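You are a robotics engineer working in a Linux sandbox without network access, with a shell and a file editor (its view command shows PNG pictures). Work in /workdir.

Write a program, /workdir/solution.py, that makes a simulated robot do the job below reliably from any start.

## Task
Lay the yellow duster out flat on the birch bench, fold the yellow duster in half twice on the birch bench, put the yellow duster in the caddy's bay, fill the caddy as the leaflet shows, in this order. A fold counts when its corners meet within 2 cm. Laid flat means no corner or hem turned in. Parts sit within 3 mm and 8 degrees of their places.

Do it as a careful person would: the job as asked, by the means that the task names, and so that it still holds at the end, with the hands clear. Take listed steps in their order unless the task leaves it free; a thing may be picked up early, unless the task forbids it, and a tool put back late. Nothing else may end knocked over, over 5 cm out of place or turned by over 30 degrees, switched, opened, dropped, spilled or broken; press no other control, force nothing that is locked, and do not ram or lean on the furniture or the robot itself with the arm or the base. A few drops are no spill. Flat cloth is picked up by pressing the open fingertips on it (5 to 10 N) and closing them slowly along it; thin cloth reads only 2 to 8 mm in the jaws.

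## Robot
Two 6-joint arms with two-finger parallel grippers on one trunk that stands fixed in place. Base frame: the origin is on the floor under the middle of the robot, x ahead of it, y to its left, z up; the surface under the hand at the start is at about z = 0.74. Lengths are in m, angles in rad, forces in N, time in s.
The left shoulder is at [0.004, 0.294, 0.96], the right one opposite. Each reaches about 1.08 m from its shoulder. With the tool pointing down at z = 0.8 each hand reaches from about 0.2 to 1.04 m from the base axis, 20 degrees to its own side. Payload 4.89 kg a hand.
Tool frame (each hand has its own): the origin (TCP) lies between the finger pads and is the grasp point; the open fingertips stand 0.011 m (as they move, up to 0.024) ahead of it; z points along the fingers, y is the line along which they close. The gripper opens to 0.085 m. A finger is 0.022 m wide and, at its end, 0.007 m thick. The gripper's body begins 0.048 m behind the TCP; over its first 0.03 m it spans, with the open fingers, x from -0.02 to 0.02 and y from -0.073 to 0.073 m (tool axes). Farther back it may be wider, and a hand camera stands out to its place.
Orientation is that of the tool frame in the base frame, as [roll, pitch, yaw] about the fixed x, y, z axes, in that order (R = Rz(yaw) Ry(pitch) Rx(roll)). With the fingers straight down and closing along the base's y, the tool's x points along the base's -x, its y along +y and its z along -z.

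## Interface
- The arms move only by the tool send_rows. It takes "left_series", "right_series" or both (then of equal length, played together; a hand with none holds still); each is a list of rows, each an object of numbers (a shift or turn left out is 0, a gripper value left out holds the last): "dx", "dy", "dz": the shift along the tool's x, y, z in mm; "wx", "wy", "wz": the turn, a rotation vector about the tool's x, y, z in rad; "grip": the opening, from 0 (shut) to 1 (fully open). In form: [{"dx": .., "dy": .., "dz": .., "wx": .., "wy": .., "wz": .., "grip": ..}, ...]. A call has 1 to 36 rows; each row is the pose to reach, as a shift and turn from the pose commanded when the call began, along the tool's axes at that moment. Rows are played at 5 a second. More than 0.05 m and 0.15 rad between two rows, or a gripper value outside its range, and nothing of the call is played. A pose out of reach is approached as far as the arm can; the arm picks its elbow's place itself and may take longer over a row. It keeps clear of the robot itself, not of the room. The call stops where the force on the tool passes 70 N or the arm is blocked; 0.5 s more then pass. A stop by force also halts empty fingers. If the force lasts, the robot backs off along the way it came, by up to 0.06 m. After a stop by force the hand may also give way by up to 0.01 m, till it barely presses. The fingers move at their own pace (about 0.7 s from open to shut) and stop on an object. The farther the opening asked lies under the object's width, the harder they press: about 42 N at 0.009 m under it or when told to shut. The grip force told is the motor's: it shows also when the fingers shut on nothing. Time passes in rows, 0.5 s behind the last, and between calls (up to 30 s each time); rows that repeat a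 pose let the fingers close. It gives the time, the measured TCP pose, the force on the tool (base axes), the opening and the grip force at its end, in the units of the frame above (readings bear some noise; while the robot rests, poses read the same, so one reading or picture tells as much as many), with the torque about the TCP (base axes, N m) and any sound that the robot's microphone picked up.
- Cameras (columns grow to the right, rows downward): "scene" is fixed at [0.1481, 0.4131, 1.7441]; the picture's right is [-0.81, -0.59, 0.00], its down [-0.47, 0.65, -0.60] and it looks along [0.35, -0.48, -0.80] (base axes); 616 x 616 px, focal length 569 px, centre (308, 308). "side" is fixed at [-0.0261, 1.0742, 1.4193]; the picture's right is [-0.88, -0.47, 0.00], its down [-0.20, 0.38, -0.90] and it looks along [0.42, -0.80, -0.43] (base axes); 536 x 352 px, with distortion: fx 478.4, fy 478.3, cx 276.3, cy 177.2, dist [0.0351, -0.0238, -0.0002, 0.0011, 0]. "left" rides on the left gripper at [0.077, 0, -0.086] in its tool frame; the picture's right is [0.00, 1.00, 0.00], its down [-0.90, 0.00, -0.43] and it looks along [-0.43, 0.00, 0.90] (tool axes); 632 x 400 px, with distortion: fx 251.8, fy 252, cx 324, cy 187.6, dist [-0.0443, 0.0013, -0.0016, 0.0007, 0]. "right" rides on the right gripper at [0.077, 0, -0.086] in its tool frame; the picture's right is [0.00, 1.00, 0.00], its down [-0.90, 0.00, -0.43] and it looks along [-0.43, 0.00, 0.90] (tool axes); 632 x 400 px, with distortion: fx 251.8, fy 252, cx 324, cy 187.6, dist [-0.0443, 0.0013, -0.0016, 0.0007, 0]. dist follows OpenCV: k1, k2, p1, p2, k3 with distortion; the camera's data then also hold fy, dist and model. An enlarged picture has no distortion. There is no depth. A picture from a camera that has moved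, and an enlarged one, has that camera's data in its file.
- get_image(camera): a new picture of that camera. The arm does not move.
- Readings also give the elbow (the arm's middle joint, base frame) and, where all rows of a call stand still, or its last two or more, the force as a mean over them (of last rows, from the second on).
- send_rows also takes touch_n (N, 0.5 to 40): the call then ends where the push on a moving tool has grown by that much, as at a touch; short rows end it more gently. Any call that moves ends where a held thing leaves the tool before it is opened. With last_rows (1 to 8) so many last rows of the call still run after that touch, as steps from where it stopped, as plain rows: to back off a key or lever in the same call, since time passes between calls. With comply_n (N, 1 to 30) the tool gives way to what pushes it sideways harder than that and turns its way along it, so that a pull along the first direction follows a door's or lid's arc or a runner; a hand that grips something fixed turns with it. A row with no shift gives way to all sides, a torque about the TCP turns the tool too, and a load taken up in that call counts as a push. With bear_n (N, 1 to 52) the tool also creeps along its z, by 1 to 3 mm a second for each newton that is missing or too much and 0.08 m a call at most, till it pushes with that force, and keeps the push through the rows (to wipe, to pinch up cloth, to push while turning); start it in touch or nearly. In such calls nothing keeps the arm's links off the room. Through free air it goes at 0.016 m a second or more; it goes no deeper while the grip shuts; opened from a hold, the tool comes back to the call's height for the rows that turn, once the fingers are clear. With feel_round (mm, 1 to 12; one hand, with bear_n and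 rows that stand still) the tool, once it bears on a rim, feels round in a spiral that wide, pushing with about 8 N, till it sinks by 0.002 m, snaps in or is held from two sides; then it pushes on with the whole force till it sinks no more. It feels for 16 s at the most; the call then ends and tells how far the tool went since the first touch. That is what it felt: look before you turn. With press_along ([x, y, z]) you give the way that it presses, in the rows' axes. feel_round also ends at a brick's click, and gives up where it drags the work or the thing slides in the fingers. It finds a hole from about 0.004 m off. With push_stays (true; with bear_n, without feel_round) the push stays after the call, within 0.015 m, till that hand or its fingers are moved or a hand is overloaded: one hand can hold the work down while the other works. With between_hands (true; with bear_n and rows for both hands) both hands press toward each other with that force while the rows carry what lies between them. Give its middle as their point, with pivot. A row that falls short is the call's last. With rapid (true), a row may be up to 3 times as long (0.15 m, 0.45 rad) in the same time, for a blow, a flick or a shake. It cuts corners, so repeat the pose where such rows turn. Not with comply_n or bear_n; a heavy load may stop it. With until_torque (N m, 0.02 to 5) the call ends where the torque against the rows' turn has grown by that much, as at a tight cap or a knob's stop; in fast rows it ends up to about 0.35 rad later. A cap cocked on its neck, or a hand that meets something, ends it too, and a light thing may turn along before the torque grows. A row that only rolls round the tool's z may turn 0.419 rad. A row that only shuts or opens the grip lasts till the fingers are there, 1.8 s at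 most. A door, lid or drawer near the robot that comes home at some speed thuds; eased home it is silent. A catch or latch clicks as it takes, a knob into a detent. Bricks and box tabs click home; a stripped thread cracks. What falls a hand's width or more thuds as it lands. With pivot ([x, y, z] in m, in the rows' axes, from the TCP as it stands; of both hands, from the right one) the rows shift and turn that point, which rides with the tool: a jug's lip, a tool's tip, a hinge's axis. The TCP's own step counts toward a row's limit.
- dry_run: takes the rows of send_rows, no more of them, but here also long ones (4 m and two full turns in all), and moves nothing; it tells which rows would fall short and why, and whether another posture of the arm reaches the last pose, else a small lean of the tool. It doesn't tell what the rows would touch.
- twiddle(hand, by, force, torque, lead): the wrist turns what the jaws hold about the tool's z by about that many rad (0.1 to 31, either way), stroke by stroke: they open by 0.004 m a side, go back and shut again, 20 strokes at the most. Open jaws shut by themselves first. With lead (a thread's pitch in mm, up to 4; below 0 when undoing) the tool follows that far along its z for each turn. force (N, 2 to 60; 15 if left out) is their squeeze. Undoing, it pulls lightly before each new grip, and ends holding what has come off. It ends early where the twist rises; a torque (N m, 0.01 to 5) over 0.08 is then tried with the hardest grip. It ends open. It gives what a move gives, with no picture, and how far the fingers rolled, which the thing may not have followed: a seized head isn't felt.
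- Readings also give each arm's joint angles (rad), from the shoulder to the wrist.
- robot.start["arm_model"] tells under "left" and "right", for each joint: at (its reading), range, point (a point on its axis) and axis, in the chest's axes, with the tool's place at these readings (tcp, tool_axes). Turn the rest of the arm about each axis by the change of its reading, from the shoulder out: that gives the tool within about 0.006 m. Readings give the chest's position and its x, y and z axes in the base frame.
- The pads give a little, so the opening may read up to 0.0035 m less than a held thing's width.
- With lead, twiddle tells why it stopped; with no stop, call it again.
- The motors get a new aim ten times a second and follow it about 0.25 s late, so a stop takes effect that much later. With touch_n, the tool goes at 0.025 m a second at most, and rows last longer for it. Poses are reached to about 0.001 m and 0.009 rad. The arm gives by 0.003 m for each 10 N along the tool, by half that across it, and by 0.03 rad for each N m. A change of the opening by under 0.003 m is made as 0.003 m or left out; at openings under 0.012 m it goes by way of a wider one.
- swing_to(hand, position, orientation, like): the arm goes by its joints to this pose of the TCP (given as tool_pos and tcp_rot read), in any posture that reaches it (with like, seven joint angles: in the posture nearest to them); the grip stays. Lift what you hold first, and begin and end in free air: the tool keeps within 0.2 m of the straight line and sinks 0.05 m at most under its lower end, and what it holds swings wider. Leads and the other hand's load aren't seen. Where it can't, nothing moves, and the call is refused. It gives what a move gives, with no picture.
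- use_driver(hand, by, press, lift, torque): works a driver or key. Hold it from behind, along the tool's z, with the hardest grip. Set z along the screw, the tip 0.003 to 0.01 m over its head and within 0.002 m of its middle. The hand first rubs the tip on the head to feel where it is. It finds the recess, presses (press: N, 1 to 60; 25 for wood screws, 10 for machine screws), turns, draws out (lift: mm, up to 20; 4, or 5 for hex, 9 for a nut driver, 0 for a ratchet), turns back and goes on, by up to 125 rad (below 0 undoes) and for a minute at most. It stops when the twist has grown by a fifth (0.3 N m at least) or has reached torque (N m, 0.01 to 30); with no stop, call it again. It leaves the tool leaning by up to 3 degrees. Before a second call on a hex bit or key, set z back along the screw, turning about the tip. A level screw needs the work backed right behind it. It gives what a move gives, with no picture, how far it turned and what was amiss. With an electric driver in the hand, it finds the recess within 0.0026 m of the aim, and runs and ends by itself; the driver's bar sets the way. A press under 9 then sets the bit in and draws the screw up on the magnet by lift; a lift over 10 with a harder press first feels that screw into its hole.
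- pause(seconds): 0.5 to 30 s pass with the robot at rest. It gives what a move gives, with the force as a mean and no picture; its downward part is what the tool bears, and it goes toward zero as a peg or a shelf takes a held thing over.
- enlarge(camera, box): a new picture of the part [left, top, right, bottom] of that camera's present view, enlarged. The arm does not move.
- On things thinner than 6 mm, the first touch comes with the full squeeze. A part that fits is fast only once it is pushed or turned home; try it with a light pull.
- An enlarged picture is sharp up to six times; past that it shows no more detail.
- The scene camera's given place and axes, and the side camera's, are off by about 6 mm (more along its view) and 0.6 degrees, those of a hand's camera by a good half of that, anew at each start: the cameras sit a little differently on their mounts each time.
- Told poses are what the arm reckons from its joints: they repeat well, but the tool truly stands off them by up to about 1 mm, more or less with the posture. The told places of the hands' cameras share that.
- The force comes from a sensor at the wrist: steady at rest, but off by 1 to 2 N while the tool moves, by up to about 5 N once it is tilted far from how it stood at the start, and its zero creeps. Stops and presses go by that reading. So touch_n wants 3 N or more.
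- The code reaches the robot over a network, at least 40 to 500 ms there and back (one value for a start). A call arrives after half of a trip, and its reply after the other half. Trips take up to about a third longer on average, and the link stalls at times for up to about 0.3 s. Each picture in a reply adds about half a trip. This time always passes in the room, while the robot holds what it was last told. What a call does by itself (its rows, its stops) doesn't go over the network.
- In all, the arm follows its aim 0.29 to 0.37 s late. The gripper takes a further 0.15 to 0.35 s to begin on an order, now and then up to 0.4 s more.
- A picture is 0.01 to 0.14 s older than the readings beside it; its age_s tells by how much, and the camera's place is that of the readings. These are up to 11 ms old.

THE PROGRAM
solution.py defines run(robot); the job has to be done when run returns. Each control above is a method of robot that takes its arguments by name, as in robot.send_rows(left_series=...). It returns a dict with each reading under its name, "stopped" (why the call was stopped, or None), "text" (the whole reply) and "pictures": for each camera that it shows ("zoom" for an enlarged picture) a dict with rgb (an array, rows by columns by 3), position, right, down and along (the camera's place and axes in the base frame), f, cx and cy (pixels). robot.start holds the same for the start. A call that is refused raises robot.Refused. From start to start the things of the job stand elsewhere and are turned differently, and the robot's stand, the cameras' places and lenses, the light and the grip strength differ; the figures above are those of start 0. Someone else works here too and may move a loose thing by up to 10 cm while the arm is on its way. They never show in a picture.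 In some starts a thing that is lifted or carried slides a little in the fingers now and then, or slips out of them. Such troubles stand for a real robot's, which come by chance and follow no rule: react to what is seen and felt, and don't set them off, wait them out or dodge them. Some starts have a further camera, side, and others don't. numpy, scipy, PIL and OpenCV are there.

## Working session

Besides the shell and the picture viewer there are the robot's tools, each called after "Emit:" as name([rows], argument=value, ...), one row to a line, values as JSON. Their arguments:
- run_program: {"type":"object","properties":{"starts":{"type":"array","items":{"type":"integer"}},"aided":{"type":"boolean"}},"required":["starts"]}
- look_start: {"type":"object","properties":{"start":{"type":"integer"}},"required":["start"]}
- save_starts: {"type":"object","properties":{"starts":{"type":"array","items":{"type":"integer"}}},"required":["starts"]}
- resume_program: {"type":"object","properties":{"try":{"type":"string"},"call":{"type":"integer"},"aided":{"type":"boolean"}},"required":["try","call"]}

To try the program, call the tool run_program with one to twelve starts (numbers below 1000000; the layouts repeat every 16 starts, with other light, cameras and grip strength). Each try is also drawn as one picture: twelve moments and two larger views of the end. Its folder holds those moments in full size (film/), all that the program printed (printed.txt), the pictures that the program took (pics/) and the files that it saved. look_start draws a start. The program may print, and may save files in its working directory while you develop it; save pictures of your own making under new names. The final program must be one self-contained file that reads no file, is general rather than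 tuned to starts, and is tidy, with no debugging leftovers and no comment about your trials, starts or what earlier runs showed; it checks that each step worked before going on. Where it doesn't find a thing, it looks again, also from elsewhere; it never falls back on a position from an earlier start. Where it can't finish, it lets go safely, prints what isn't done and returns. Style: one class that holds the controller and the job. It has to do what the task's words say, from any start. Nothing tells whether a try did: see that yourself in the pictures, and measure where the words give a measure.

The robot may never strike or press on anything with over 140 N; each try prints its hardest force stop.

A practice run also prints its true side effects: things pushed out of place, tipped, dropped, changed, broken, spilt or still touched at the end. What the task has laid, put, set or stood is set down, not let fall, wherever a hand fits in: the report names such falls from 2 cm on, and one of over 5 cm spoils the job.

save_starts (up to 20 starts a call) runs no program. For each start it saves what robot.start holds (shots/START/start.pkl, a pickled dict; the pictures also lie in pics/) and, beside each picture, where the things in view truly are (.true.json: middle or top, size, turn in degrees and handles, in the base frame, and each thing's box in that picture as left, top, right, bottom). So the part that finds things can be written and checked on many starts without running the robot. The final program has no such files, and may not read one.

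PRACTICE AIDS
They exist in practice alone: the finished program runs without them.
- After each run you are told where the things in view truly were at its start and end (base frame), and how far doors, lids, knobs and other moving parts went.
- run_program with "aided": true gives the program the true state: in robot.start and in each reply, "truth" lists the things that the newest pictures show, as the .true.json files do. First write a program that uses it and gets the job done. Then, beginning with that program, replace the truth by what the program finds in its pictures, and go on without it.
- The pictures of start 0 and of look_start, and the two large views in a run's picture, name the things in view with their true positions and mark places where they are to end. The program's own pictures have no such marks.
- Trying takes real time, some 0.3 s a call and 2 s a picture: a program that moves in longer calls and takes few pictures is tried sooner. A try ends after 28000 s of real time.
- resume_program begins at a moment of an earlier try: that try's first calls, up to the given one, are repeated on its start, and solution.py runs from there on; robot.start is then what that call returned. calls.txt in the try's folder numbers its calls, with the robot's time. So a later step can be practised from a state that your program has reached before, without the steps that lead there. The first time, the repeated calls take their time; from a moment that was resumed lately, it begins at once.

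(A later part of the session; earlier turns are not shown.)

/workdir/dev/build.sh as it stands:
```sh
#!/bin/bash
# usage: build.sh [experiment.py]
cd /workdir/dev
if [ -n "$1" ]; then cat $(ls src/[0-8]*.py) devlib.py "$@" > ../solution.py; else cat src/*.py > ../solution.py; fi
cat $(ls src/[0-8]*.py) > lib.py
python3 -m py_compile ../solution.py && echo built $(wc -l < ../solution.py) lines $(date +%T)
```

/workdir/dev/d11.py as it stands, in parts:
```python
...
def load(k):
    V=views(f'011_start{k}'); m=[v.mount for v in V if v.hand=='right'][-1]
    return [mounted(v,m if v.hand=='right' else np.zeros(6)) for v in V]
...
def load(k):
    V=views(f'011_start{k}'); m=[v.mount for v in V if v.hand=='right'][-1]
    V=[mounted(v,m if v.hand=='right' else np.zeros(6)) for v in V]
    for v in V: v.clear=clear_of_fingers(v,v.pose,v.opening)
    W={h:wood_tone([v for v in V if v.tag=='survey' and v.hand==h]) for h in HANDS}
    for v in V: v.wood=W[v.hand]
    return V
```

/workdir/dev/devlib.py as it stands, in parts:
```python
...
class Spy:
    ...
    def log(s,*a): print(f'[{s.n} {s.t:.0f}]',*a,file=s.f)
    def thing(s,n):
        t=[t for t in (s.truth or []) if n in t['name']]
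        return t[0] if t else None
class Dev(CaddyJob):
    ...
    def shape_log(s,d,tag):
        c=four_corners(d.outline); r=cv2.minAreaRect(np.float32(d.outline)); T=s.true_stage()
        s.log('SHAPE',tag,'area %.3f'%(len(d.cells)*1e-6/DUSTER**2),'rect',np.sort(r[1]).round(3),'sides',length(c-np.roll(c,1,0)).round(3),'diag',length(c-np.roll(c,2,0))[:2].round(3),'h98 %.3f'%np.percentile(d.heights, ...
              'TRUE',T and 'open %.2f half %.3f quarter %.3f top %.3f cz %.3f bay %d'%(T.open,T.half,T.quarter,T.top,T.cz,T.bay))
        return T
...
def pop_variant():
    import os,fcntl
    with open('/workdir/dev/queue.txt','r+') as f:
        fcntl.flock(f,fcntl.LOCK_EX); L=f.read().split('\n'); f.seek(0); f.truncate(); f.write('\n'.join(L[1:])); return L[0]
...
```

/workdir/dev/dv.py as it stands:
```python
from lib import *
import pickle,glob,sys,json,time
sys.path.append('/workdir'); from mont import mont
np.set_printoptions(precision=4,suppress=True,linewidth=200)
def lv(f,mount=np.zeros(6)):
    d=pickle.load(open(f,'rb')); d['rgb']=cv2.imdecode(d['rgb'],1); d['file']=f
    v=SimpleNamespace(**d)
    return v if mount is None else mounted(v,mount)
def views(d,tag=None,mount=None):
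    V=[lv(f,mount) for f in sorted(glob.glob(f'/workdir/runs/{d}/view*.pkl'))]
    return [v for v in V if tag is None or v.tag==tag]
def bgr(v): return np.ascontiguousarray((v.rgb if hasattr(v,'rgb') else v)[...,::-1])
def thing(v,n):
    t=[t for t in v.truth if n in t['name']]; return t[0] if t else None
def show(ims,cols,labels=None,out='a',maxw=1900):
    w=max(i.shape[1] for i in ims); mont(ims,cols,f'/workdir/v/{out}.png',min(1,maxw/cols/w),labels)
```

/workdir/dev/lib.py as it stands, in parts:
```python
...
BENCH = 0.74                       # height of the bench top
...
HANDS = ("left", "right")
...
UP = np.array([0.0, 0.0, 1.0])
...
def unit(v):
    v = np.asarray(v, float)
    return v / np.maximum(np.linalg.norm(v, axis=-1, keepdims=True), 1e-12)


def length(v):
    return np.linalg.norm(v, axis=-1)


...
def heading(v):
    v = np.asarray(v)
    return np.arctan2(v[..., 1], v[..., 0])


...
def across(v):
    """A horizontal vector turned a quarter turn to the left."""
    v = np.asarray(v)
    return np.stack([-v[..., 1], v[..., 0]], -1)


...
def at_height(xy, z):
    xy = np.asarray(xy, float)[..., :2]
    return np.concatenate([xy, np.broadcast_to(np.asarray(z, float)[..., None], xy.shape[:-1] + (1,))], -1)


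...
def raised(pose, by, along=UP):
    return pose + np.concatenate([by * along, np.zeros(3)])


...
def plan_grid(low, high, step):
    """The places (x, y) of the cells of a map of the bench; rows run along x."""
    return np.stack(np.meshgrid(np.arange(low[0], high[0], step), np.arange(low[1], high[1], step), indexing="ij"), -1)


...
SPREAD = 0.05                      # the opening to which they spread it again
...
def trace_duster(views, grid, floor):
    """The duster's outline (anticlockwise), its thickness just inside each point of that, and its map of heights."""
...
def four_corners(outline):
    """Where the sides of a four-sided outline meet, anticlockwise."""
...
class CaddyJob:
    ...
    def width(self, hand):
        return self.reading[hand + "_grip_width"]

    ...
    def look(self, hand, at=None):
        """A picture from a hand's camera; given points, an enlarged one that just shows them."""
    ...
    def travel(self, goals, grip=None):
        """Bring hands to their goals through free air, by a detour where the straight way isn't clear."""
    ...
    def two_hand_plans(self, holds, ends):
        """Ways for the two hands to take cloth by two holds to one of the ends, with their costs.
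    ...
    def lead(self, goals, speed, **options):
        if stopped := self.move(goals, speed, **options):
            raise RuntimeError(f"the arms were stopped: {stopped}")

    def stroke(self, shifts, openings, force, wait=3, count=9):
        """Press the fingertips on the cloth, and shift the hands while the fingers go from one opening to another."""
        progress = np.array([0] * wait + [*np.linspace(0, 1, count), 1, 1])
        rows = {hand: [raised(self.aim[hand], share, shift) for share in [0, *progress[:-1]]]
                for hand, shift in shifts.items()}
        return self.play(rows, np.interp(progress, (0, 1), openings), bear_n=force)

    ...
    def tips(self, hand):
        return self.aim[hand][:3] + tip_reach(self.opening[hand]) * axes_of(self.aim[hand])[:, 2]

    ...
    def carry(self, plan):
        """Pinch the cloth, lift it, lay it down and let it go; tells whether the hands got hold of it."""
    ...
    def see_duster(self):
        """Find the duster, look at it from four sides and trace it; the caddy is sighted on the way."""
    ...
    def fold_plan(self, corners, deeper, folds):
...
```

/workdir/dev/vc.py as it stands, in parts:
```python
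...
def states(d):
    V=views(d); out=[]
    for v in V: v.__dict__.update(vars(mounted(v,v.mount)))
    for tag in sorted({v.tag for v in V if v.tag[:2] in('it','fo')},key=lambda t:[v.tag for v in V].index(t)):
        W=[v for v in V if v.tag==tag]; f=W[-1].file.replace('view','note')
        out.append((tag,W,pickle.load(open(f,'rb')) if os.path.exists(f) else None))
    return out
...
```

```bash
cd /workdir/dev; cat src/55_room.py | grep -v '^\s*$'; cat > t31.py <<'E'
from vc import *
for d,tag in (('028_start15','it3'),('028_start4','it4'),('028_start2','it6')):
    W={t:W for t,W,n in states(d)}[tag]; t=thing(W[0],'duster'); c=np.array(t['centre'][:2])
    D=trace_duster(W[-4:],plan_grid(c-.17,c+.17,.001),.74); print(d,W[-1].call,four_corners(D.outline).round(4).tolist(),t['own_corners'])
E
python t31.py
```

```text
    # ------------------------------------------------------------ keeping clear
    def balls(self, hand, poses, opening):
        """Centres and radii of balls that cover a hand, its load and its arm at each pose, and the reserve of reach."""
        poses, own = np.atleast_2d(poses), hand_balls(opening)
        if self.load and hand == "right":
            kind = self.load.part.kind
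            heights = np.arange(0.6 * kind.radius, kind.height, 0.008)[:, None]
            own = np.vstack([own, np.hstack([self.load.foot + heights * self.load.axis, 0 * heights + kind.radius])])
        centres, radii, within = arm_balls(self.shoulder[hand], poses)
        placed = poses[:, None, :3] + own[:, :3] @ axes_of(poses).transpose(0, 2, 1)
        return np.concatenate([placed, centres], 1), np.concatenate([own[:, 3], radii]), within
    def room_gap(self, points, but=None):
        """How far points are from the walls, the shelf and the things on the bench, but for one part."""
        x, y, z = np.moveaxis(points - at_height(self.corner, BENCH), -1, 0)
        gaps = [y, BENCH_SIZE[0] - x, np.maximum(SHELF[0] - x, SHELF[1] - z)]
        gaps += [hull_gap(points, hull.equations) for hull in self.blocks.values()]
        if self.caddy is not None:
            gaps.append(np.maximum(box_gap(points, at_height(self.caddy, BENCH), self.caddy[2], [*CADDY_HALF, CADDY_TOP - BENCH]),
                                   -box_gap(points, on_caddy(self.caddy, BAY_MIDDLE, BENCH), self.caddy[2], [*BAY_HALF, 1])))
        if self.board is not None:
            gaps.append(box_gap(points, at_height(self.board, BENCH), self.board[2], [*BOARD_HALF, BOARD_TOP - BENCH]))
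            gaps.append(box_gap(points, on_caddy(self.board, HOLDER[0], BOARD_TOP), self.board[2], HOLDER[1]))
        gaps += [cylinder_gap(points, part.foot, part.axis, part.kind.height, max(part.kind.radius, 0.009))
                 for part in self.parts if part.foot is not None and part is not but]
        return np.min(gaps, 0)
    def gaps(self, hand, poses, opening, but=None):
        """For each pose and each ball of the hand and arm, its gap to the room; below zero where out of reach."""
        centres, radii, within = self.balls(hand, poses, opening)
        gaps = self.room_gap(centres, but)
        gaps = np.where(radii > 0.01, np.minimum(gaps, centres[..., 2] - BENCH), gaps) - radii
        return np.where(within[:, None] > 0, gaps, within[:, None] - 0.1)
    def clearance(self, hand, poses, opening, but=None):
        return self.gaps(hand, poses, opening, but).min(1)
    def apart(self, left, right, opening, crosswise=False):
        """The gap between the two arms at pairs of poses, or at every left pose with every right one."""
        (a, a_radii, _), (b, b_radii, _) = self.balls("left", left, opening), self.balls("right", right, opening)
        for radii in (a_radii, b_radii):
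            radii[-37:] += [0.015] * 34 + [0.004] * 3          # the arms' housings have corners that the balls miss
        in_a, in_b = ((radii > 0.007) | (np.arange(len(radii)) % 7 == 0) for radii in (a_radii, b_radii))
        a, b, both = a[:, in_a], b[:, in_b], a_radii[in_a, None] + b_radii[in_b]
        def gaps(one, other):
            squares = np.sum(one ** 2, -1)[..., None] + np.sum(other ** 2, -1)[..., None, :]
            return (np.sqrt(np.abs(squares - 2 * one @ np.swapaxes(other, -1, -2))) - both).min((-1, -2))
        return np.array([gaps(one, b) for one in a]) if crosswise else gaps(a, b)
    def leeway(self, rows, opening, but=None):
        """For each row, the least gap to the room and between the arms; a hand without rows stands still."""
        left, right = (rows.get(hand, self.aim[hand]) for hand in HANDS)
        return np.min([self.apart(left, right, opening),
                       *(self.clearance(hand, poses, opening, but) for hand, poses in rows.items())], 0)
    def legs_to(self, goals, opening, margin=0.014):
        """The stops (up, across, down) of the lowest clear way from where the hands are to their goals."""
        ends = {hand: self.unwound(hand, [self.aim[hand], goal]) for hand, goal in goals.items()}
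        lowest = min(poses[:, 2].min() for poses in ends.values())
        at_ends = self.leeway(ends, opening) - 0.002
        detours = itertools.product([0, *np.arange(lowest + 0.02, 1.0, 0.02), 1.03, 1.12], (0, -0.08, 0.08, -0.16, 0.2))
        ways = []
        for height, aside in sorted(detours, key=lambda detour: max(detour[0], lowest) + 2 * abs(detour[1])):
            stops = {}
            for hand, (first, last) in ends.items():
                middle = raised((first + last) / 2, aside, np.array([-0.5, np.sign(self.shoulder[hand][1]), 0]))
                stops[hand] = np.array([first, middle, last, last])
                stops[hand][:3, 2] = np.maximum(stops[hand][:3, 2], height)
            rows = self.rows_through(stops, 0.06)
            run = np.cumsum(np.max([length(np.diff(poses[:, :4], axis=0, prepend=poses[:1, :4]) * (1, 1, 1, 0.05))
                                    for poses in rows.values()], 0))
            needed = np.minimum(margin, np.minimum(at_ends[0] + 0.08 * run, at_ends[1] + 0.08 * (run[-1] - run)))
            gaps = self.leeway(rows, opening)
            ways.append((np.min(gaps - needed), gaps.min(), stops))
            if ways[-1][0] >= 0:
                break
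        spare, gap, stops = max(ways, key=lambda tried: tried[0])
        if spare < 0 and gap < min(0.002, *at_ends):
            raise RuntimeError("there is no clear way for the arm")
        return [{hand: poses[leg] for hand, poses in stops.items()} for leg in ([0], [1, 2], [3])]
    def travel(self, goals, grip=None):
        """Bring hands to their goals through free air, by a detour where the straight way isn't clear."""
        rows, starts = {hand: [] for hand in goals}, self.aim
        for leg in self.legs_to(goals, max(map(self.width, goals)) if grip is None else grip):
            for hand, poses in self.rows_through(leg, 0.24, starts).items():
                rows[hand] += [*poses, poses[-1]]
            starts = {hand: poses[-1] for hand, poses in leg.items()}
        stopped = self.play(rows, None if grip is None else [grip] * len(rows[hand]))
        if not stopped and self.off_by(goals) > 0.004:
            self.log('OFF', self.off_by(goals))
            self.aim.update({hand: self.measured(hand) for hand in goals})
            stopped = self.move(goals, 0.06)
        if stopped or self.off_by(goals) > 0.01:
            raise RuntimeError(f"the arm didn't get to its goal: {stopped or 'out of reach'}")
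    def parked(self, hand):
        return pose_of((0.38, 0.36 * np.sign(self.shoulder[hand][1]), 1.04))
    def face(self, hand, target, distance, slant=(0.0, 0.0), yaw=0.0):
        """Bring a hand's camera before a target, as nearly from this side as there is room; the other hand gives way."""
        other = HANDS[hand == "left"]
        if length(self.aim[other][:3] - self.parked(other)[:3]) > 0.02:
            self.travel({other: self.parked(other)})
        shifts = plan_grid((-0.6, -0.6), (0.61, 0.61), 0.1).reshape(-1, 2)
        for shift in shifts[np.argsort(length(shifts))]:
            goal = {hand: self.viewpoint(target, distance, yaw, slant + shift)}
            if self.leeway(goal, OPEN).min() > 0.025:
                return self.travel(goal, None if self.load else OPEN)
        raise RuntimeError("the camera can't be brought into place")
    def look_round(self, hand, target, half, distance, slants):
        """Enlarged views of a box round the target, along each of these slants."""
        views = []
        for slant in slants:
            self.face(hand, target, distance, np.array(slant))
            views.append(self.look(hand, box_round(target, half)))
        return views
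    # ------------------------------------------------------------ the survey
    def survey(self):
        """Look over the bench from high up, and find the things on it and the errors of the hands' cameras."""
        views = {hand: [] for hand in HANDS}
        for x, sides, slant in ((0.46, (0.5, -0.36), 0.0), (0.76, (0.42, -0.2), 0.4)):
            self.move({hand: self.viewpoint(at_height((x, y), BENCH), 0.55, 0, (slant, 0)) for hand, y in zip(HANDS, sides)})
            for hand in HANDS:
                views[hand].append(self.look(hand))
        self.move({"left": self.viewpoint(at_height((0.5, 0.06), BENCH), 0.52, 0), "right": self.parked("right")})
        views["left"].append(self.look("left"))
        for hand in HANDS:
            self.wood[hand] = wood_tone(views[hand])
            for view in views[hand]:
                view.wood = self.wood[hand]
        views = views["left"] + views["right"]
        self.corner = find_corner(views)
        self.duster = self.corner + (0.22, 0.9)
        hulls = {"leaflet": find_leaflet(views, self.corner), "shirt": find_shirt(views, self.corner)}
        self.blocks = {name: hull for name, hull in hulls.items() if hull}
        self.find_caddy("left")
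        for hand in HANDS:
            self.calibrate(hand)
    def find_caddy(self, hand):
        """Search the bench for the caddy, beginning where it was last seen."""
        places = [self.corner + (0.22, y) for y in (0.68, 0.45, 0.9)]
        for near in places if self.caddy is None else [self.caddy[:2], *places]:
            for slant in ((0, 0), (0.2, -0.3)):
                view, = self.look_round(hand, at_height(near, CADDY_TOP), (0.22, 0.24, 0), 0.48, [slant])
                caddy, count = search_caddy(view, near - 0.26, near + 0.26)
                if count > 3.5:
                    return self.put_caddy(caddy)
        raise RuntimeError("the caddy isn't to be seen")
    def put_caddy(self, caddy):
        """Note the caddy's pose, and with it those of the parts in it."""
        self.caddy = caddy
        for part in self.parts:
            if part.seated:
                part.foot, part.axis = on_caddy(caddy, part.socket, SOCKET_FLOOR), UP
    def sight_caddy(self, view, tolerance=0.0006):
        """The view with the numbers and pixel places of the caddy's dots in it, or None if it shows too few."""
        caddy = self.caddy
        for _ in range(2):
            numbers, pixels = sight_dots(view, caddy)
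            if len(numbers) >= 3:
                caddy, _, miss = fit_caddy([(view, numbers, pixels)], caddy)
                if miss < tolerance:
                    self.put_caddy(caddy)
                    return view, numbers, pixels
            middle = on_caddy(self.caddy, DOT_PLACES.mean(0))[:2]
            caddy = search_caddy(view, middle - 0.17, middle + 0.17)[0]
        return None
    def calibrate(self, hand):
        """Find how the hand's camera sits on its mount, from views of the caddy's dots with the hand turned."""
        side = np.sign(self.shoulder[hand][1])
        for _ in range(3):
            sightings = []
            for yaw, slant in ((0, (0, 0)), (1.5, (0.2, -0.2 * side)), (-1.5, (0.2, -0.2 * side))):
                middle = on_caddy(self.caddy, DOT_PLACES.mean(0))
                self.face(hand, middle, 0.27, np.array(slant), yaw - 0.4 * side)
                sightings.append(self.sight_caddy(self.look(hand, box_round(middle, (0.11, 0.11, 0))), 0.003))
            if all(sightings):
                caddy, mount, miss = fit_caddy(sightings, self.caddy, self.mount[hand])
                self.log('cal', hand, caddy, mount, miss, [len(s[1]) for s in sightings])
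                if miss < 0.0005:
                    self.mount[hand] = mount
                    return self.put_caddy(caddy)
            self.find_caddy(hand)
        raise RuntimeError("the caddy can't be measured")
028_start15 87 [[0.5142999887466431, 0.5062000155448914], [0.3774999976158142, 0.5091000199317932], [0.3817000091075897, 0.23199999332427979], [0.516700029373169, 0.23199999332427979]] [[0.379, 0.51, 0.745], [0.381, 0.235, 0.744], [0.379, 0.235, 0.743], [0.381, 0.507, 0.741]]
028_start4 109 [[0.43470001220703125, 0.4528999924659729], [0.42559999227523804, 0.17149999737739563], [0.5626000165939331, 0.17339999973773956], [0.5712000131607056, 0.44690001010894775]] [[0.429, 0.173, 0.744], [0.431, 0.177, 0.741], [0.436, 0.453, 0.741], [0.435, 0.447, 0.748]]
028_start2 166 [[0.46149998903274536, 0.44699999690055847], [0.32679998874664307, 0.44699999690055847], [0.3303999900817871, 0.17299999296665192], [0.46650001406669617, 0.17180000245571136]] [[0.327, 0.45, 0.741], [0.331, 0.447, 0.743], [0.332, 0.174, 0.743], [0.33, 0.175, 0.742]]
```

```bash
cd /workdir/dev; cat > e15.py <<'E'
HALVES={'028_start15':(87,[[0.5143,0.5062],[0.3775,0.5091],[0.3817,0.232],[0.5167,0.232]]),'028_start4':(109,[[0.4347,0.4529],[0.4256,0.1715],[0.5626,0.1734],[0.5712,0.4469]]),'028_start2':(166,[[0.4615,0.447],[0.3268,0.447],[0.3304,0.173],[0.4665,0.1718]])}
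def run(robot):
    global PINCH,SPREAD
    line=pop_variant(); V=eval('dict(%s)'%line); org=V.get('org','028_start15'); call,corners=HALVES[org]
    j=Dev(robot,org,call); j.variant=''; j.peeking=True; j.tag='it0'; j.log('VARIANT',line)
    PINCH=V.get('op',40)/1000; SPREAD=PINCH+.01
    def dist(n):
        j.look('left'); c=np.array(j.robot.thing('duster')['own_corners'])
        print(n,'w',[round(j.width(h)*1000,1) for h in HANDS],' '.join('%s %s'%(h[0],(length(c-j.tips(h))*1000).round(0)) for h in HANDS),'z',((c[:,2]-BENCH)*1000).round(0)); return c
    try:
        plan=j.fold_plan(np.array(corners),V.get('deep',0)/1000,1)
        far=max(HANDS,key=lambda h:plan.pinches[h][0]); near=HANDS[far=='left']; print(line,'open edge:',near)
        out=unit(at_height(plan.pinches[far][:2]-plan.pinches[near][:2],0)); drag=V.get('drag',0)/1000*out; F=V.get('F',7); n=V.get('n',9)
        j.travel({h:raised(p,0.05) for h,p in plan.pinches.items()},PINCH)
        if V.get('seq'):
            j.lead({far:plan.pinches[far]},0.08); j.stroke({far:0*UP},(PINCH,0),7,6)
            j.lead({far:raised(j.aim[far],V.get('up',2)/1000)},0.03)
            j.lead({near:plan.pinches[near]},0.08)
            j.stroke({near:0*UP},(PINCH,PINCH),F,4,1)
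            pr=np.array([0,0,0,*np.linspace(0,1,n),1,1]); go=np.linspace(0,1,len(pr))
            j.stroke({near:0*UP},(PINCH,0),F,2,n)
        else:
            j.lead(plan.pinches,0.08)
            j.stroke({h:drag for h in HANDS},(PINCH,0),F,6,n)
        j.lead({h:[raised(j.aim[h],0.012),*[raised(j.aim[h],0.05)]*2] for h in HANDS},0.04)
        c=dist('lifted')
        if np.ptp(length(c-j.tips(near)))<20:
            j.pinch=lambda plan:True
            plan.lift={h:p[1:] for h,p in plan.lift.items()}
            j.carry(plan); j.tag='it1'; d=j.see_duster(); T=j.shape_log(d,'end'); print(T)
    except Exception as e:
        import traceback; print(traceback.format_exc()[-600:])
E
./build.sh e15.py; printf 'drag=60,n=14\nF=15\nop=70,n=14\nF=3\nseq=1\n' > queue.txt
```

```text
built 1824 lines 22:39:13
```

Emit:
resume_program(try="028_start15", call=87, aided=true)

```text
start 15: the program ran to its end; ended at 247 s after 28 calls; force stops 0; side effects: none; picture: runs/029_start15/film.png
truly, at the start (base frame, m): yellow duster middle [0.599, 0.35, 0.756], its own corners [[0.588, 0.31, 0.741], [0.511, 0.343, 0.741], [0.551, 0.268, 0.773], [0.739, 0.335, 0.741]], 29% lying open; birch bench top [0.735, 0.07, 0.74], turned 90.0 degrees; caddy's bay top [0.602, 0.043, 0.747], turned -99.0 degrees; finishing caddy middle [0.536, 0.053, 0.754], turned -99.0 degrees; pine stain bottle middle [0.648, -0.205, 0.783], turned -121.0 degrees; cherry stain bottle middle [0.427, -0.345, 0.783], turned 84.0 degrees; mahogany stain bottle middle [0.4, -0.224, 0.783], turned 73.0 degrees; walnut stain bottle middle [0.562, -0.301, 0.783], turned -120.0 degrees; ebony stain bottle middle [0.549, -0.364, 0.783], turned -178.0 degrees; clear wax jar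 middle [0.39, -0.279, 0.772], turned -5.0 degrees; dark wax jar middle [0.555, -0.193, 0.772], turned 19.0 degrees; gilt cream jar middle [0.481, -0.27, 0.772], turned -93.0 degrees; stubby wax brush middle [0.622, -0.245, 0.81], turned -93.0 degrees; stubby wax brush middle [0.619, -0.309, 0.81], turned -93.0 degrees; caddy leaflet middle [0.857, 0.058, 0.873], turned -98.0 degrees; stain board middle [0.516, -0.272, 0.756], turned -93.0 degrees
truly, at the end (base frame, m): yellow duster middle [0.451, 0.304, 0.746], its own corners [[0.383, 0.234, 0.744], [0.441, 0.257, 0.74], [0.384, 0.241, 0.741], [0.379, 0.239, 0.741]], 26% lying open; birch bench top [0.735, 0.07, 0.74], turned 90.0 degrees; caddy's bay top [0.602, 0.043, 0.747], turned -99.0 degrees; finishing caddy middle [0.536, 0.053, 0.754], turned -99.0 degrees; pine stain bottle middle [0.648, -0.205, 0.783], turned -121.0 degrees; cherry stain bottle middle [0.427, -0.345, 0.783], turned 84.0 degrees; mahogany stain bottle middle [0.4, -0.224, 0.783], turned 73.0 degrees; walnut stain bottle middle [0.562, -0.301, 0.783], turned -120.0 degrees; ebony stain bottle middle [0.549, -0.364, 0.783], turned -178.0 degrees; clear wax jar middle [0.39, -0.279, 0.772], turned -5.0 degrees; dark wax jar middle [0.555, -0.193, 0.772], turned 19.0 degrees; gilt cream jar middle [0.481, -0.27, 0.772], turned -93.0 degrees; stubby wax brush middle [0.622, -0.245, 0.81], turned -93.0 degrees; stubby wax brush middle [0.619, -0.309, 0.81], turned -93.0 degrees; stain board middle [0.516, -0.272, 0.756], turned -93.0 degrees; teal t-shirt middle [0.703, 0.595, 0.774], its own corners (two of the hem, then the upper outer ends) [[0.772, 0.595, 0.742], [0.716, 0.595, 0.741], [0.675, 0.689, 0.741], [0.762, 0.513, 0.745]],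 the middle of its top edge [0.612, 0.601, 0.741], 21% lying open
drag=60,n=14 open edge: right
lifted w [2.3, 2.8] l [158. 144. 152. 158.] r [117. 102. 112. 119.] z [5. 1. 4. 1.]
namespace(open=0.26, half=np.float64(0.05921148537234985), quarter=np.float64(0.06456779382943172), top=0.767, bay=np.False_, cz=np.float64(0.744))
```

```bash
cd /workdir/dev; cat /workdir/runs/029_start15/log.txt | cut -c1-200; cat > t32.py <<'E'
from dv import *
ims=[];lab=[]
for d in sys.argv[2:]:
    V=views(d); last=[v for v in V if v.tag[:2]=='it'][-1:]
    for v in [v for v in V if v.tag[0]=='p' or v.tag=='it0'][:6]+last:
        ims.append(cv2.resize(bgr(v.rgb),(474,300),interpolation=cv2.INTER_AREA)); lab.append(f'{d} {v.tag} {v.hand}')
show(ims,int(sys.argv[1]),lab)
E
python t32.py 3 029_start15
```

```text
[0 0] VARIANT drag=60,n=14
[5 207] plan cost 0.9708559798930954 splay {'left': 0.7, 'right': 0} first -0.010669205156822152 line 1.5707963267948966 drag 0 [0.5025 0.3    0.752 ] 6
[7 207] PEEK pinch l [158. 144. 152. 158.] r [117. 102. 112. 119.] z [5. 1. 4. 1.]
[9 214] stretch 0.09590773524711542 0.23590773524711534 0.08945076847524498 [ 1.4 -2.1 -2. ] [ 0.   4.2 -0.3]
[10 215] hang [0.0023, 0.0028]
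[12 215] PEEK hang l [166. 159. 164. 167.] r [117. 122. 120. 124.] z [58. 49. 53. 49.]
[14 219] PEEK laid l [163. 110. 159. 164.] r [119.  62. 120. 124.] z [5. 1. 1. 1.]
[16 224]    ! send_rows ['right hand out of reach, approached as far as the arm can: row 6 (row 6: joint 3 at its end (1 is at the shoulder); short by 0.006 m and 0.0 rad)']
[28 247] SHAPE end area 0.259 rect [0.141 0.142] sides [0.137 0.139 0.142 0.139] diag [0.199 0.195] h98 0.045 TRUE open 0.26 half 0.059 quarter 0.065 top 0.767 cz 0.744 bay 0
```

View /workdir/v/a.png

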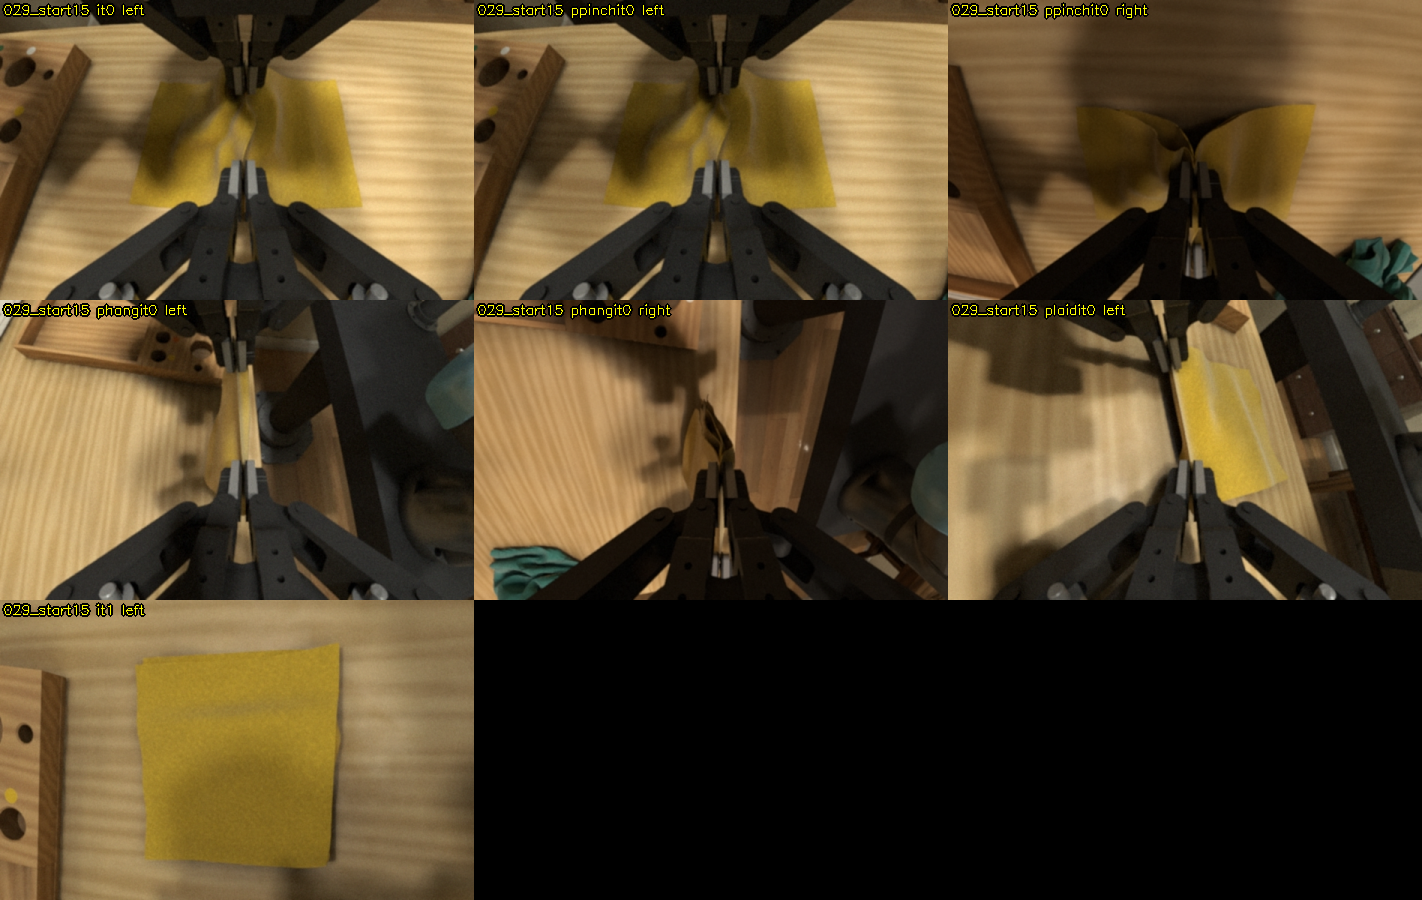

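```bash
cd /workdir/dev; cat > e16.py <<'E'
def run(robot):
    global PINCH,SPREAD
    lines=pop_variant().split(';'); j=Dev(robot,'028_start15',87); j.variant=''; j.tag='it0'
    def corners():
        j.look('left'); return np.array(j.robot.thing('duster')['own_corners'])
    c=np.array([[0.379, 0.51, 0.745], [0.381, 0.235, 0.744], [0.379, 0.235, 0.743], [0.381, 0.507, 0.741]])
    spans=lambda c:np.array([length(c[0]-c[1]),length(c[3]-c[2])])*1000
    try:
      for line,off in zip(lines,(0,-0.05,0.05,-0.025,0.025)):
        V=eval('dict(%s)'%line); PINCH=V.get('op',40)/1000; SPREAD=PINCH+.01
        a,b=(c[0,:2]+c[3,:2])/2,(c[1,:2]+c[2,:2])/2; out=across(unit(b-a)); m=(a+b)/2+off*unit(b-a)
        holds=[[(m+V.get('ins',20)/1000*out,heading(out),0)],[(m+0.117*out,heading(out),0)]]
        plan=min(j.two_hand_plans(holds,[(m,0,heading(out),None,0),(m,0,heading(-out),None,0)]),key=lambda p:p.cost)
        far=max(HANDS,key=lambda h:plan.pinches[h][0]); near=HANDS[far=='left']
        drag=V.get('drag',0)/1000*at_height(out,0); F=V.get('F',7); n=V.get('n',9)
        j.travel({h:raised(p,0.03) for h,p in plan.pinches.items()},PINCH)
        j.lead(plan.pinches,0.08)
        j.stroke({h:drag for h in HANDS},(PINCH,0),F,6,n)
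        j.lead({h:[raised(j.aim[h],0.008)]*2 for h in HANDS},0.04)
        d=corners(); print(line,'| shrink top,bottom',(spans(c)-spans(d)).round(0),'moved',((d-c)[:,:2]@out*1000).round(0),'side',((d+0-c)[:,:2].mean(0)@unit(b-a)*1000).round(0),'w',[round(j.width(h)*1000,1) for h in (near,far)])
        j.lead({h:raised(j.aim[h],-0.005) for h in HANDS},0.04)
        j.stroke({h:-drag for h in HANDS},(0,SPREAD),6); j.lead({h:raised(j.aim[h],0.04) for h in HANDS},0.1)
        d=corners(); print('    after',(spans(d)).round(0),'moved',((d-c)[:,:2]@out*1000).round(0)); c=d
    except Exception as e:
        import traceback; print(traceback.format_exc()[-600:])
E
./build.sh e16.py; printf 'F=7;F=7,drag=30;F=15;F=3\nF=7,drag=15;op=70,n=14;F=7,drag=-30;F=7,n=4\n' > queue.txt
```

```text
built 1817 lines 22:50:24
```

Emit:
resume_program(try="028_start15", call=87, aided=true)

```text
start 15: the program ran to its end; ended at 245 s after 18 calls; force stops 0; side effects: none; picture: runs/030_start15/film.png
truly, at the start (base frame, m): yellow duster middle [0.599, 0.35, 0.756], its own corners [[0.588, 0.31, 0.741], [0.511, 0.343, 0.741], [0.551, 0.268, 0.773], [0.739, 0.335, 0.741]], 29% lying open; birch bench top [0.735, 0.07, 0.74], turned 90.0 degrees; caddy's bay top [0.602, 0.043, 0.747], turned -99.0 degrees; finishing caddy middle [0.536, 0.053, 0.754], turned -99.0 degrees; pine stain bottle middle [0.648, -0.205, 0.783], turned -121.0 degrees; cherry stain bottle middle [0.427, -0.345, 0.783], turned 84.0 degrees; mahogany stain bottle middle [0.4, -0.224, 0.783], turned 73.0 degrees; walnut stain bottle middle [0.562, -0.301, 0.783], turned -120.0 degrees; ebony stain bottle middle [0.549, -0.364, 0.783], turned -178.0 degrees; clear wax jar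 middle [0.39, -0.279, 0.772], turned -5.0 degrees; dark wax jar middle [0.555, -0.193, 0.772], turned 19.0 degrees; gilt cream jar middle [0.481, -0.27, 0.772], turned -93.0 degrees; stubby wax brush middle [0.622, -0.245, 0.81], turned -93.0 degrees; stubby wax brush middle [0.619, -0.309, 0.81], turned -93.0 degrees; caddy leaflet middle [0.857, 0.058, 0.873], turned -98.0 degrees; stain board middle [0.516, -0.272, 0.756], turned -93.0 degrees
truly, at the end (base frame, m): yellow duster middle [0.448, 0.377, 0.742], its own corners [[0.373, 0.504, 0.742], [0.394, 0.244, 0.743], [0.395, 0.239, 0.743], [0.388, 0.511, 0.741]], 49% lying open; caddy's bay top [0.602, 0.043, 0.747], turned -99.0 degrees; finishing caddy middle [0.536, 0.053, 0.754], turned -99.0 degrees; pine stain bottle middle [0.648, -0.205, 0.783], turned -121.0 degrees; mahogany stain bottle middle [0.4, -0.224, 0.783], turned 73.0 degrees; clear wax jar middle [0.39, -0.279, 0.772], turned -5.0 degrees; stubby wax brush middle [0.622, -0.245, 0.81], turned -93.0 degrees; stubby wax brush middle [0.619, -0.309, 0.81], turned -93.0 degrees; teal t-shirt middle [0.703, 0.595, 0.774], its own corners (two of the hem, then the upper outer ends) [[0.772, 0.595, 0.742], [0.716, 0.595, 0.741], [0.675, 0.689, 0.741], [0.762, 0.513, 0.745]], the middle of its top edge [0.612, 0.601, 0.741], 21% lying open
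F=7 | shrink top,bottom [34. 15.] moved [-5.  0.  3.  7.] side -2.0 w [2.1, 2.3]
    after [260. 274.] moved [-10.   0.   3.   0.]
F=7,drag=30 | shrink top,bottom [36. 23.] moved [29. 11. 10. 37.] side -10.0 w [2.1, 3.7]
    after [261. 272.] moved [ 4. 13. 13.  7.]
Traceback (most recent call last):
  File "solution.py", line 1808, in run
    j.travel({h:raised(p,0.03) for h,p in plan.pinches.items()},PINCH)
    ~~~~~~~~^^^^^^^^^^^^^^^^^^^^^^^^^^^^^^^^^^^^^^^^^^^^^^^^^^^^^^^^^^
  File "solution.py", line 991, in travel
    for leg in self.legs_to(goals, max(map(self.width, goals)) if grip is None else grip):
               ~~~~~~~~~~~~^^^^^^^^^^^^^^^^^^^^^^^^^^^^^^^^^^^^^^^^^^^^^^^^^^^^^^^^^^^^^^
  File "solution.py", line 985, in legs_to
    raise RuntimeError("there is no clear way for the arm")
RuntimeError: there is no clear way for the arm
```

Emit:
resume_program(try="028_start15", call=87, aided=true)

```text
start 15: the program ran to its end; ended at 252 s after 23 calls; force stops 0; side effects: polish cloth is still touched; picture: runs/031_start15/film.png
truly, at the start (base frame, m): yellow duster middle [0.599, 0.35, 0.756], its own corners [[0.588, 0.31, 0.741], [0.511, 0.343, 0.741], [0.551, 0.268, 0.773], [0.739, 0.335, 0.741]], 29% lying open; birch bench top [0.735, 0.07, 0.74], turned 90.0 degrees; caddy's bay top [0.602, 0.043, 0.747], turned -99.0 degrees; finishing caddy middle [0.536, 0.053, 0.754], turned -99.0 degrees; pine stain bottle middle [0.648, -0.205, 0.783], turned -121.0 degrees; cherry stain bottle middle [0.427, -0.345, 0.783], turned 84.0 degrees; mahogany stain bottle middle [0.4, -0.224, 0.783], turned 73.0 degrees; walnut stain bottle middle [0.562, -0.301, 0.783], turned -120.0 degrees; ebony stain bottle middle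 [0.549, -0.364, 0.783], turned -178.0 degrees; clear wax jar middle [0.39, -0.279, 0.772], turned -5.0 degrees; dark wax jar middle [0.555, -0.193, 0.772], turned 19.0 degrees; gilt cream jar middle [0.481, -0.27, 0.772], turned -93.0 degrees; stubby wax brush middle [0.622, -0.245, 0.81], turned -93.0 degrees; stubby wax brush middle [0.619, -0.309, 0.81], turned -93.0 degrees; caddy leaflet middle [0.857, 0.058, 0.873], turned -98.0 degrees; stain board middle [0.516, -0.272, 0.756], turned -93.0 degrees
truly, at the end (base frame, m): yellow duster middle [0.419, 0.365, 0.743], its own corners [[0.355, 0.49, 0.745], [0.358, 0.255, 0.742], [0.367, 0.241, 0.744], [0.359, 0.487, 0.741]], 44% lying open; caddy's bay top [0.602, 0.043, 0.747], turned -99.0 degrees; finishing caddy middle [0.536, 0.053, 0.754], turned -99.0 degrees; cherry stain bottle middle [0.427, -0.345, 0.783], turned 84.0 degrees; mahogany stain bottle middle [0.4, -0.224, 0.783], turned 73.0 degrees; walnut stain bottle middle [0.562, -0.301, 0.783], turned -120.0 degrees; clear wax jar middle [0.39, -0.279, 0.772], turned -5.0 degrees; dark wax jar middle [0.555, -0.193, 0.772], turned 19.0 degrees; gilt cream jar middle [0.481, -0.27, 0.772], turned -93.0 degrees; teal t-shirt middle [0.703, 0.595, 0.774], its own corners (two of the hem, then the upper outer ends) [[0.772, 0.595, 0.742], [0.716, 0.595, 0.741], [0.675, 0.689, 0.741], [0.762, 0.513, 0.745]], the middle of its top edge [0.612, 0.601, 0.741], 21% lying open
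F=7,drag=15 | shrink top,bottom [33. 31.] moved [13. 12. 11. 14.] side -2.0 w [3.2, 3.2]
    after [275. 272.] moved [-7. 16. 17. -7.]
op=70,n=14 | shrink top,bottom [70. 64.] moved [ 0. -7. -5.  1.] side -2.0 w [3.2, 3.2]
    after [266. 266.] moved [-4. -6. -5. -1.]
Traceback (most recent call last):
  File "solution.py", line 1811, in run
    j.lead({h:[raised(j.aim[h],0.008)]*2 for h in HANDS},0.04)
    ~~~~~~^^^^^^^^^^^^^^^^^^^^^^^^^^^^^^^^^^^^^^^^^^^^^^^^^^^^
  File "solution.py", line 1203, in lead
    raise RuntimeError(f"the arms were stopped: {stopped}")
RuntimeError: the arms were stopped: stopped in row 2 (left hand): the arm was blocked (arm near the robot's body); the commanded pose is now the measured one
```

```bash
cd /workdir; grep -l dry_run runs/*/calls.txt dev/*.py | head; for f in $(grep -l dry_run runs/*/calls.txt | head -2); do head -c 1500 $(dirname $f)/printed.txt; done; grep -h "robot's body" runs/0[12]*/log.txt | cut -c1-200 | sort | uniq -c | sort -rn | head; python - <<'E'
import pickle
s=pickle.load(open('/workdir/shots/15/start.pkl','rb')); print(s['arm_model']['left'])
E
```

```text
runs/003_start3/calls.txt
runs/014_start16/calls.txt
dev/e9.py
['Refused', 'start']
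2.12 times; it has an f, cx and cy of its own
{'position': array([0.3647, 0.6759, 1.5856]), 'right': array([-0.9592, -0.2826,  0.    ]), 'down': array([-0.1936,  0.6572, -0.7284]), 'along': array([ 0.2059, -0.6988, -0.6851]), 'f': 1805.8, 'cx': 246.4, 'cy': 442.4, 'age_s': 0.023} (616, 616, 3)
taken
time_s: 2.0
left_tool_pos: [0.5601, 0.0102, 1.0862]
left_tcp_rot: [-3.142, 0.0, -3.141]
left_contact_force: [-0.2, 0.2, -0.5]
left_wrist_torque: [-0.04, -0.02, -0.01]
left_grip_width: 0.0851
left_gripper_force: 0.0
left_joint angles: [0.478, 0.34, 0.0, 1.312, 1.653, 1.571, 0.478]
left_elbow: [0.183, 0.3489, 1.3609]
right_tool_pos: [0.4694, -0.4056, 1.0344]
right_tcp_rot: [-3.142, 0.002, 3.14]
right_contact_force: [0.2, 0.1, 0.0]
right_wrist_torque: [-0.01, 0.02, -0.01]
right_grip_width: 0.0851
right_gripper_force: 0.1
right_joint angles: [-0.298, -0.22, 0.0, 2.044, 1.827, 1.571, -0.297]
right_elbow: [-0.0272, -0.3858, 1.3749]
left joints allow a turn about the tool's z of: [3.491, -2.443]
chest position: [0.0001, -0.0001, 0.96]
chest axes: [[1.0, 0.0, 0.0], [0.0, 1.0, 0.0], [0.0, 0.0, 1.0]] dict_keys([])
{'position': array([0.4828, 0.0096, 1.1716]), 'right': array([-2.2e-03,  1.0e+00,  8.0e-04]), 'down': array([0.9028, 0.0016, 0.43  ]), 'along': array([ 0.43  ,  0.0017, -0.9028]), 'f': 218.4, 'cx': 327.3, 'cy': 182.2, 'age_s': 0.039} (396, 632, 3)
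{'stopped': None, 'text': 'left hand would fall short: row 2 (row 2: joint 3 at its end (1 is at the shoulder); sh      1 [87 209]    ! send_rows ["right hand out of reach, approached as far as the arm can: row 2 (row 2: the arm would meet the robot's body; short by 0.006 m and 0.0 rad)"]
      1 [70 167]    ! send_rows ["right hand out of reach, approached as far as the arm can: row 2 (row 2: the arm would meet the robot's body; short by 0.006 m and 0.0 rad)"]
      1 [53 125]    ! send_rows ["right hand out of reach, approached as far as the arm can: row 2 (row 2: the arm would meet the robot's body; short by 0.007 m and 0.0 rad)"]
      1 [36 82]    ! send_rows ["right hand out of reach, approached as far as the arm can: row 2 (row 2: the arm would meet the robot's body; short by 0.007 m and 0.0 rad)"]
      1 [32 78]    ! send_rows ["left hand out of reach, approached as far as the arm can: row 11 (row 11: the arm would meet the robot's body; short by 0.01 m and 0.0 rad)"]
      1 [26 77]    ! send_rows ["left hand out of reach, approached as far as the arm can: row 11 (row 11: the arm would meet the robot's body; short by 0.02 m and 0.07 rad)"]
      1 [172 421]    ! send_rows ["right hand out of reach, approached as far as the arm can: row 2 (row 2: the arm would meet the robot's body; short by 0.006 m and 0.0 rad)"]
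      1 [155 379]    ! send_rows ["right hand out of reach, approached as far as the arm can: row 2 (row 2: the arm would meet the robot's body; short by 0.006 m and 0.0 rad)"]
      1 [138 336]    ! send_rows ["right hand out of reach, approached as far as the arm can: row 2 (row 2: the arm would meet the robot's body; short by 0.007 m and 0.0 rad)"]
      1 [121 294]    ! send_rows ["right hand out of reach, approached as far as the arm can: row 2 (row 2: the arm would meet the robot's body; short by 0.006 m and 0.0 rad)"]
{'at': [0.31905, 0.32132, 0.0, 1.57813, 1.89962, 1.5708, 0.31922], 'range': [[-2.96706, 2.96706], [-1.65806, 1.95477], [0.0, 0.0], [0.03491, 2.86234], [-1.15192, 4.76475], [-2.96706, 2.96706], [-3.05433, 3.05433]], 'point': [[0.06, 0.42, 0.0], [0.0167, 0.289, 0.0], [0.0167, 0.289, 0.0], [0.1852, 0.3713, 0.4033], [0.5376, 0.2549, 0.2767], [0.4977, 0.1343, 0.2767], [0.5927, 0.1029, 0.1768]], 'axis': [[0.0, 0.0, -1.0], [0.3136, 0.9496, 0.0], [0.0, 0.0, 0.0], [0.3136, 0.9496, 0.0], [-0.3136, -0.9496, 0.0], [0.9496, -0.3136, 0.0002], [-0.0002, 0.0, 1.0]], 'slides': [False, False, False, False, False, False, False], 'tcp': [0.5927, 0.1029, 0.0347], 'tool_axes': [[-1.0, -0.0002, -0.0002], [-0.0002, 1.0, 0.0], [0.0002, 0.0, -1.0]]}
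```

View /workdir/runs/031_start15/film.png

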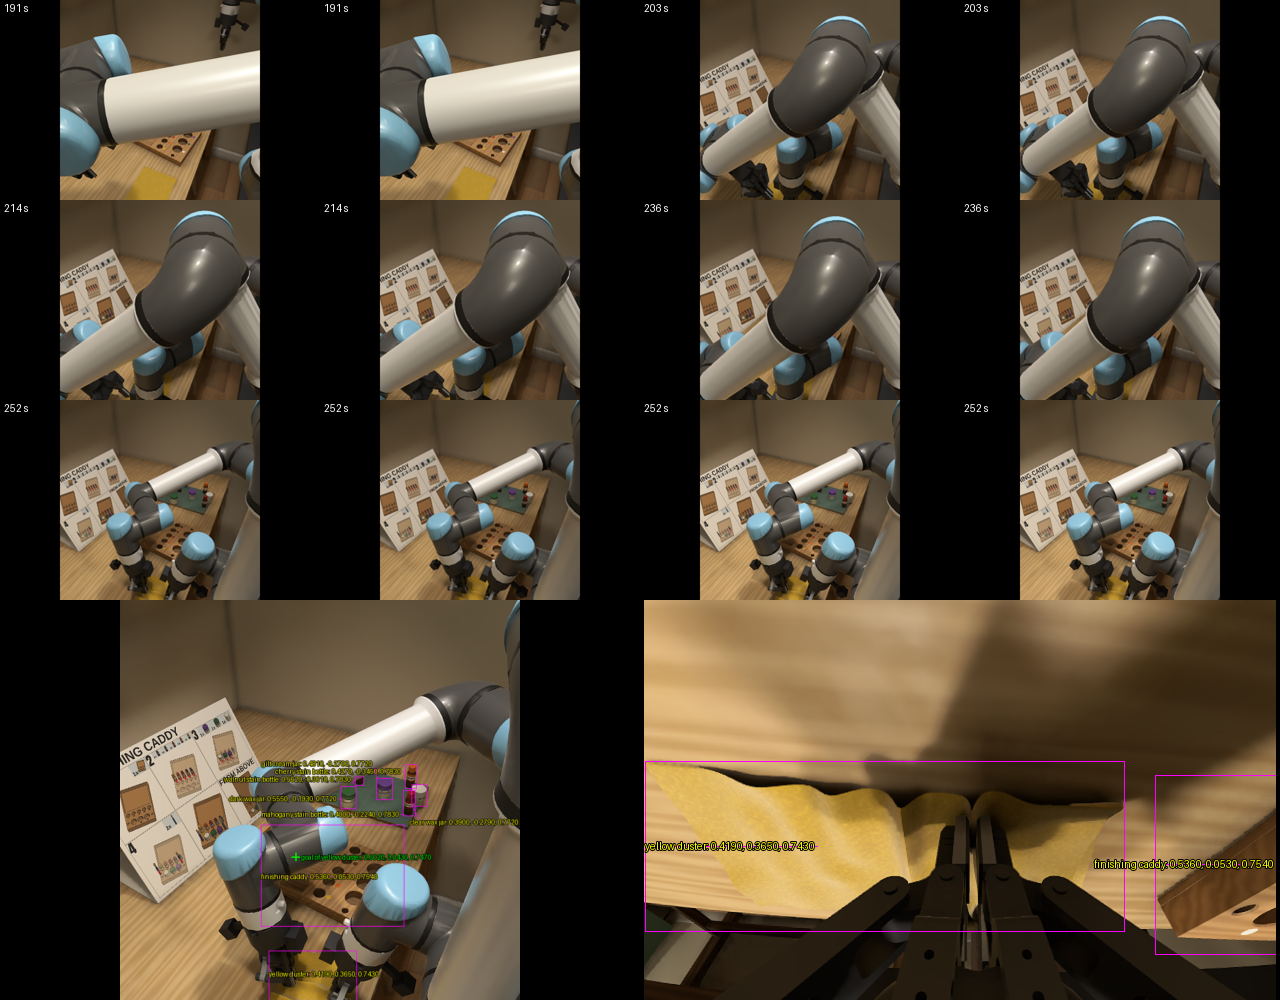

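```bash
cd /workdir/dev; cat e9.py; ls /workdir/runs/014_start16; head -c 600 /workdir/runs/014_start16/printed.txt; ls t*.py
```

```text
def run(robot):
    j=Dev(robot); h='right'; n=0
    for y in (-0.1,-0.2,-0.3):
      for yaw,lean in ((3.14,0.85),(3.14,0.5),(0,0.85),(0,0)):
        last=None
        for x in np.arange(0.5,0.15,-0.02):
            p=j.unwound(h,pose_of((x,y,0.77),yaw,(lean,0))); A=axes_of(j.aim[h])
            st=np.r_[(p[:3]-j.aim[h][:3])@A*1000,Rotation.from_matrix(A.T@axes_of(p)).as_rotvec()]
            r=robot.dry_run(right_series=[dict(zip(("dx","dy","dz","wx","wy","wz"),st.tolist()))])
            if n==0: j.log(list(r),r['text']); n=1
            if 'short' in r['text'] and 'no row' not in r['text'].lower():
                j.log(y,yaw,lean,round(x,2),arm_balls(j.shoulder[h],p[None])[2],r['text'][:260]); break
calls.txt
film
film.png
log.txt
pics
printed.txt
solution.py
start.pkl
t1.py
t10.py
t11.py
t12.py
t13.py
t14.py
t15.py
t16.py
t17.py
t18.py
t19.py
t2.py
t20.py
t21.py
t22.py
t23.py
t24.py
t3.py
t30.py
t31.py
t32.py
t4.py
t5.py
t6.py
t7.py
t8.py
t9.py
```

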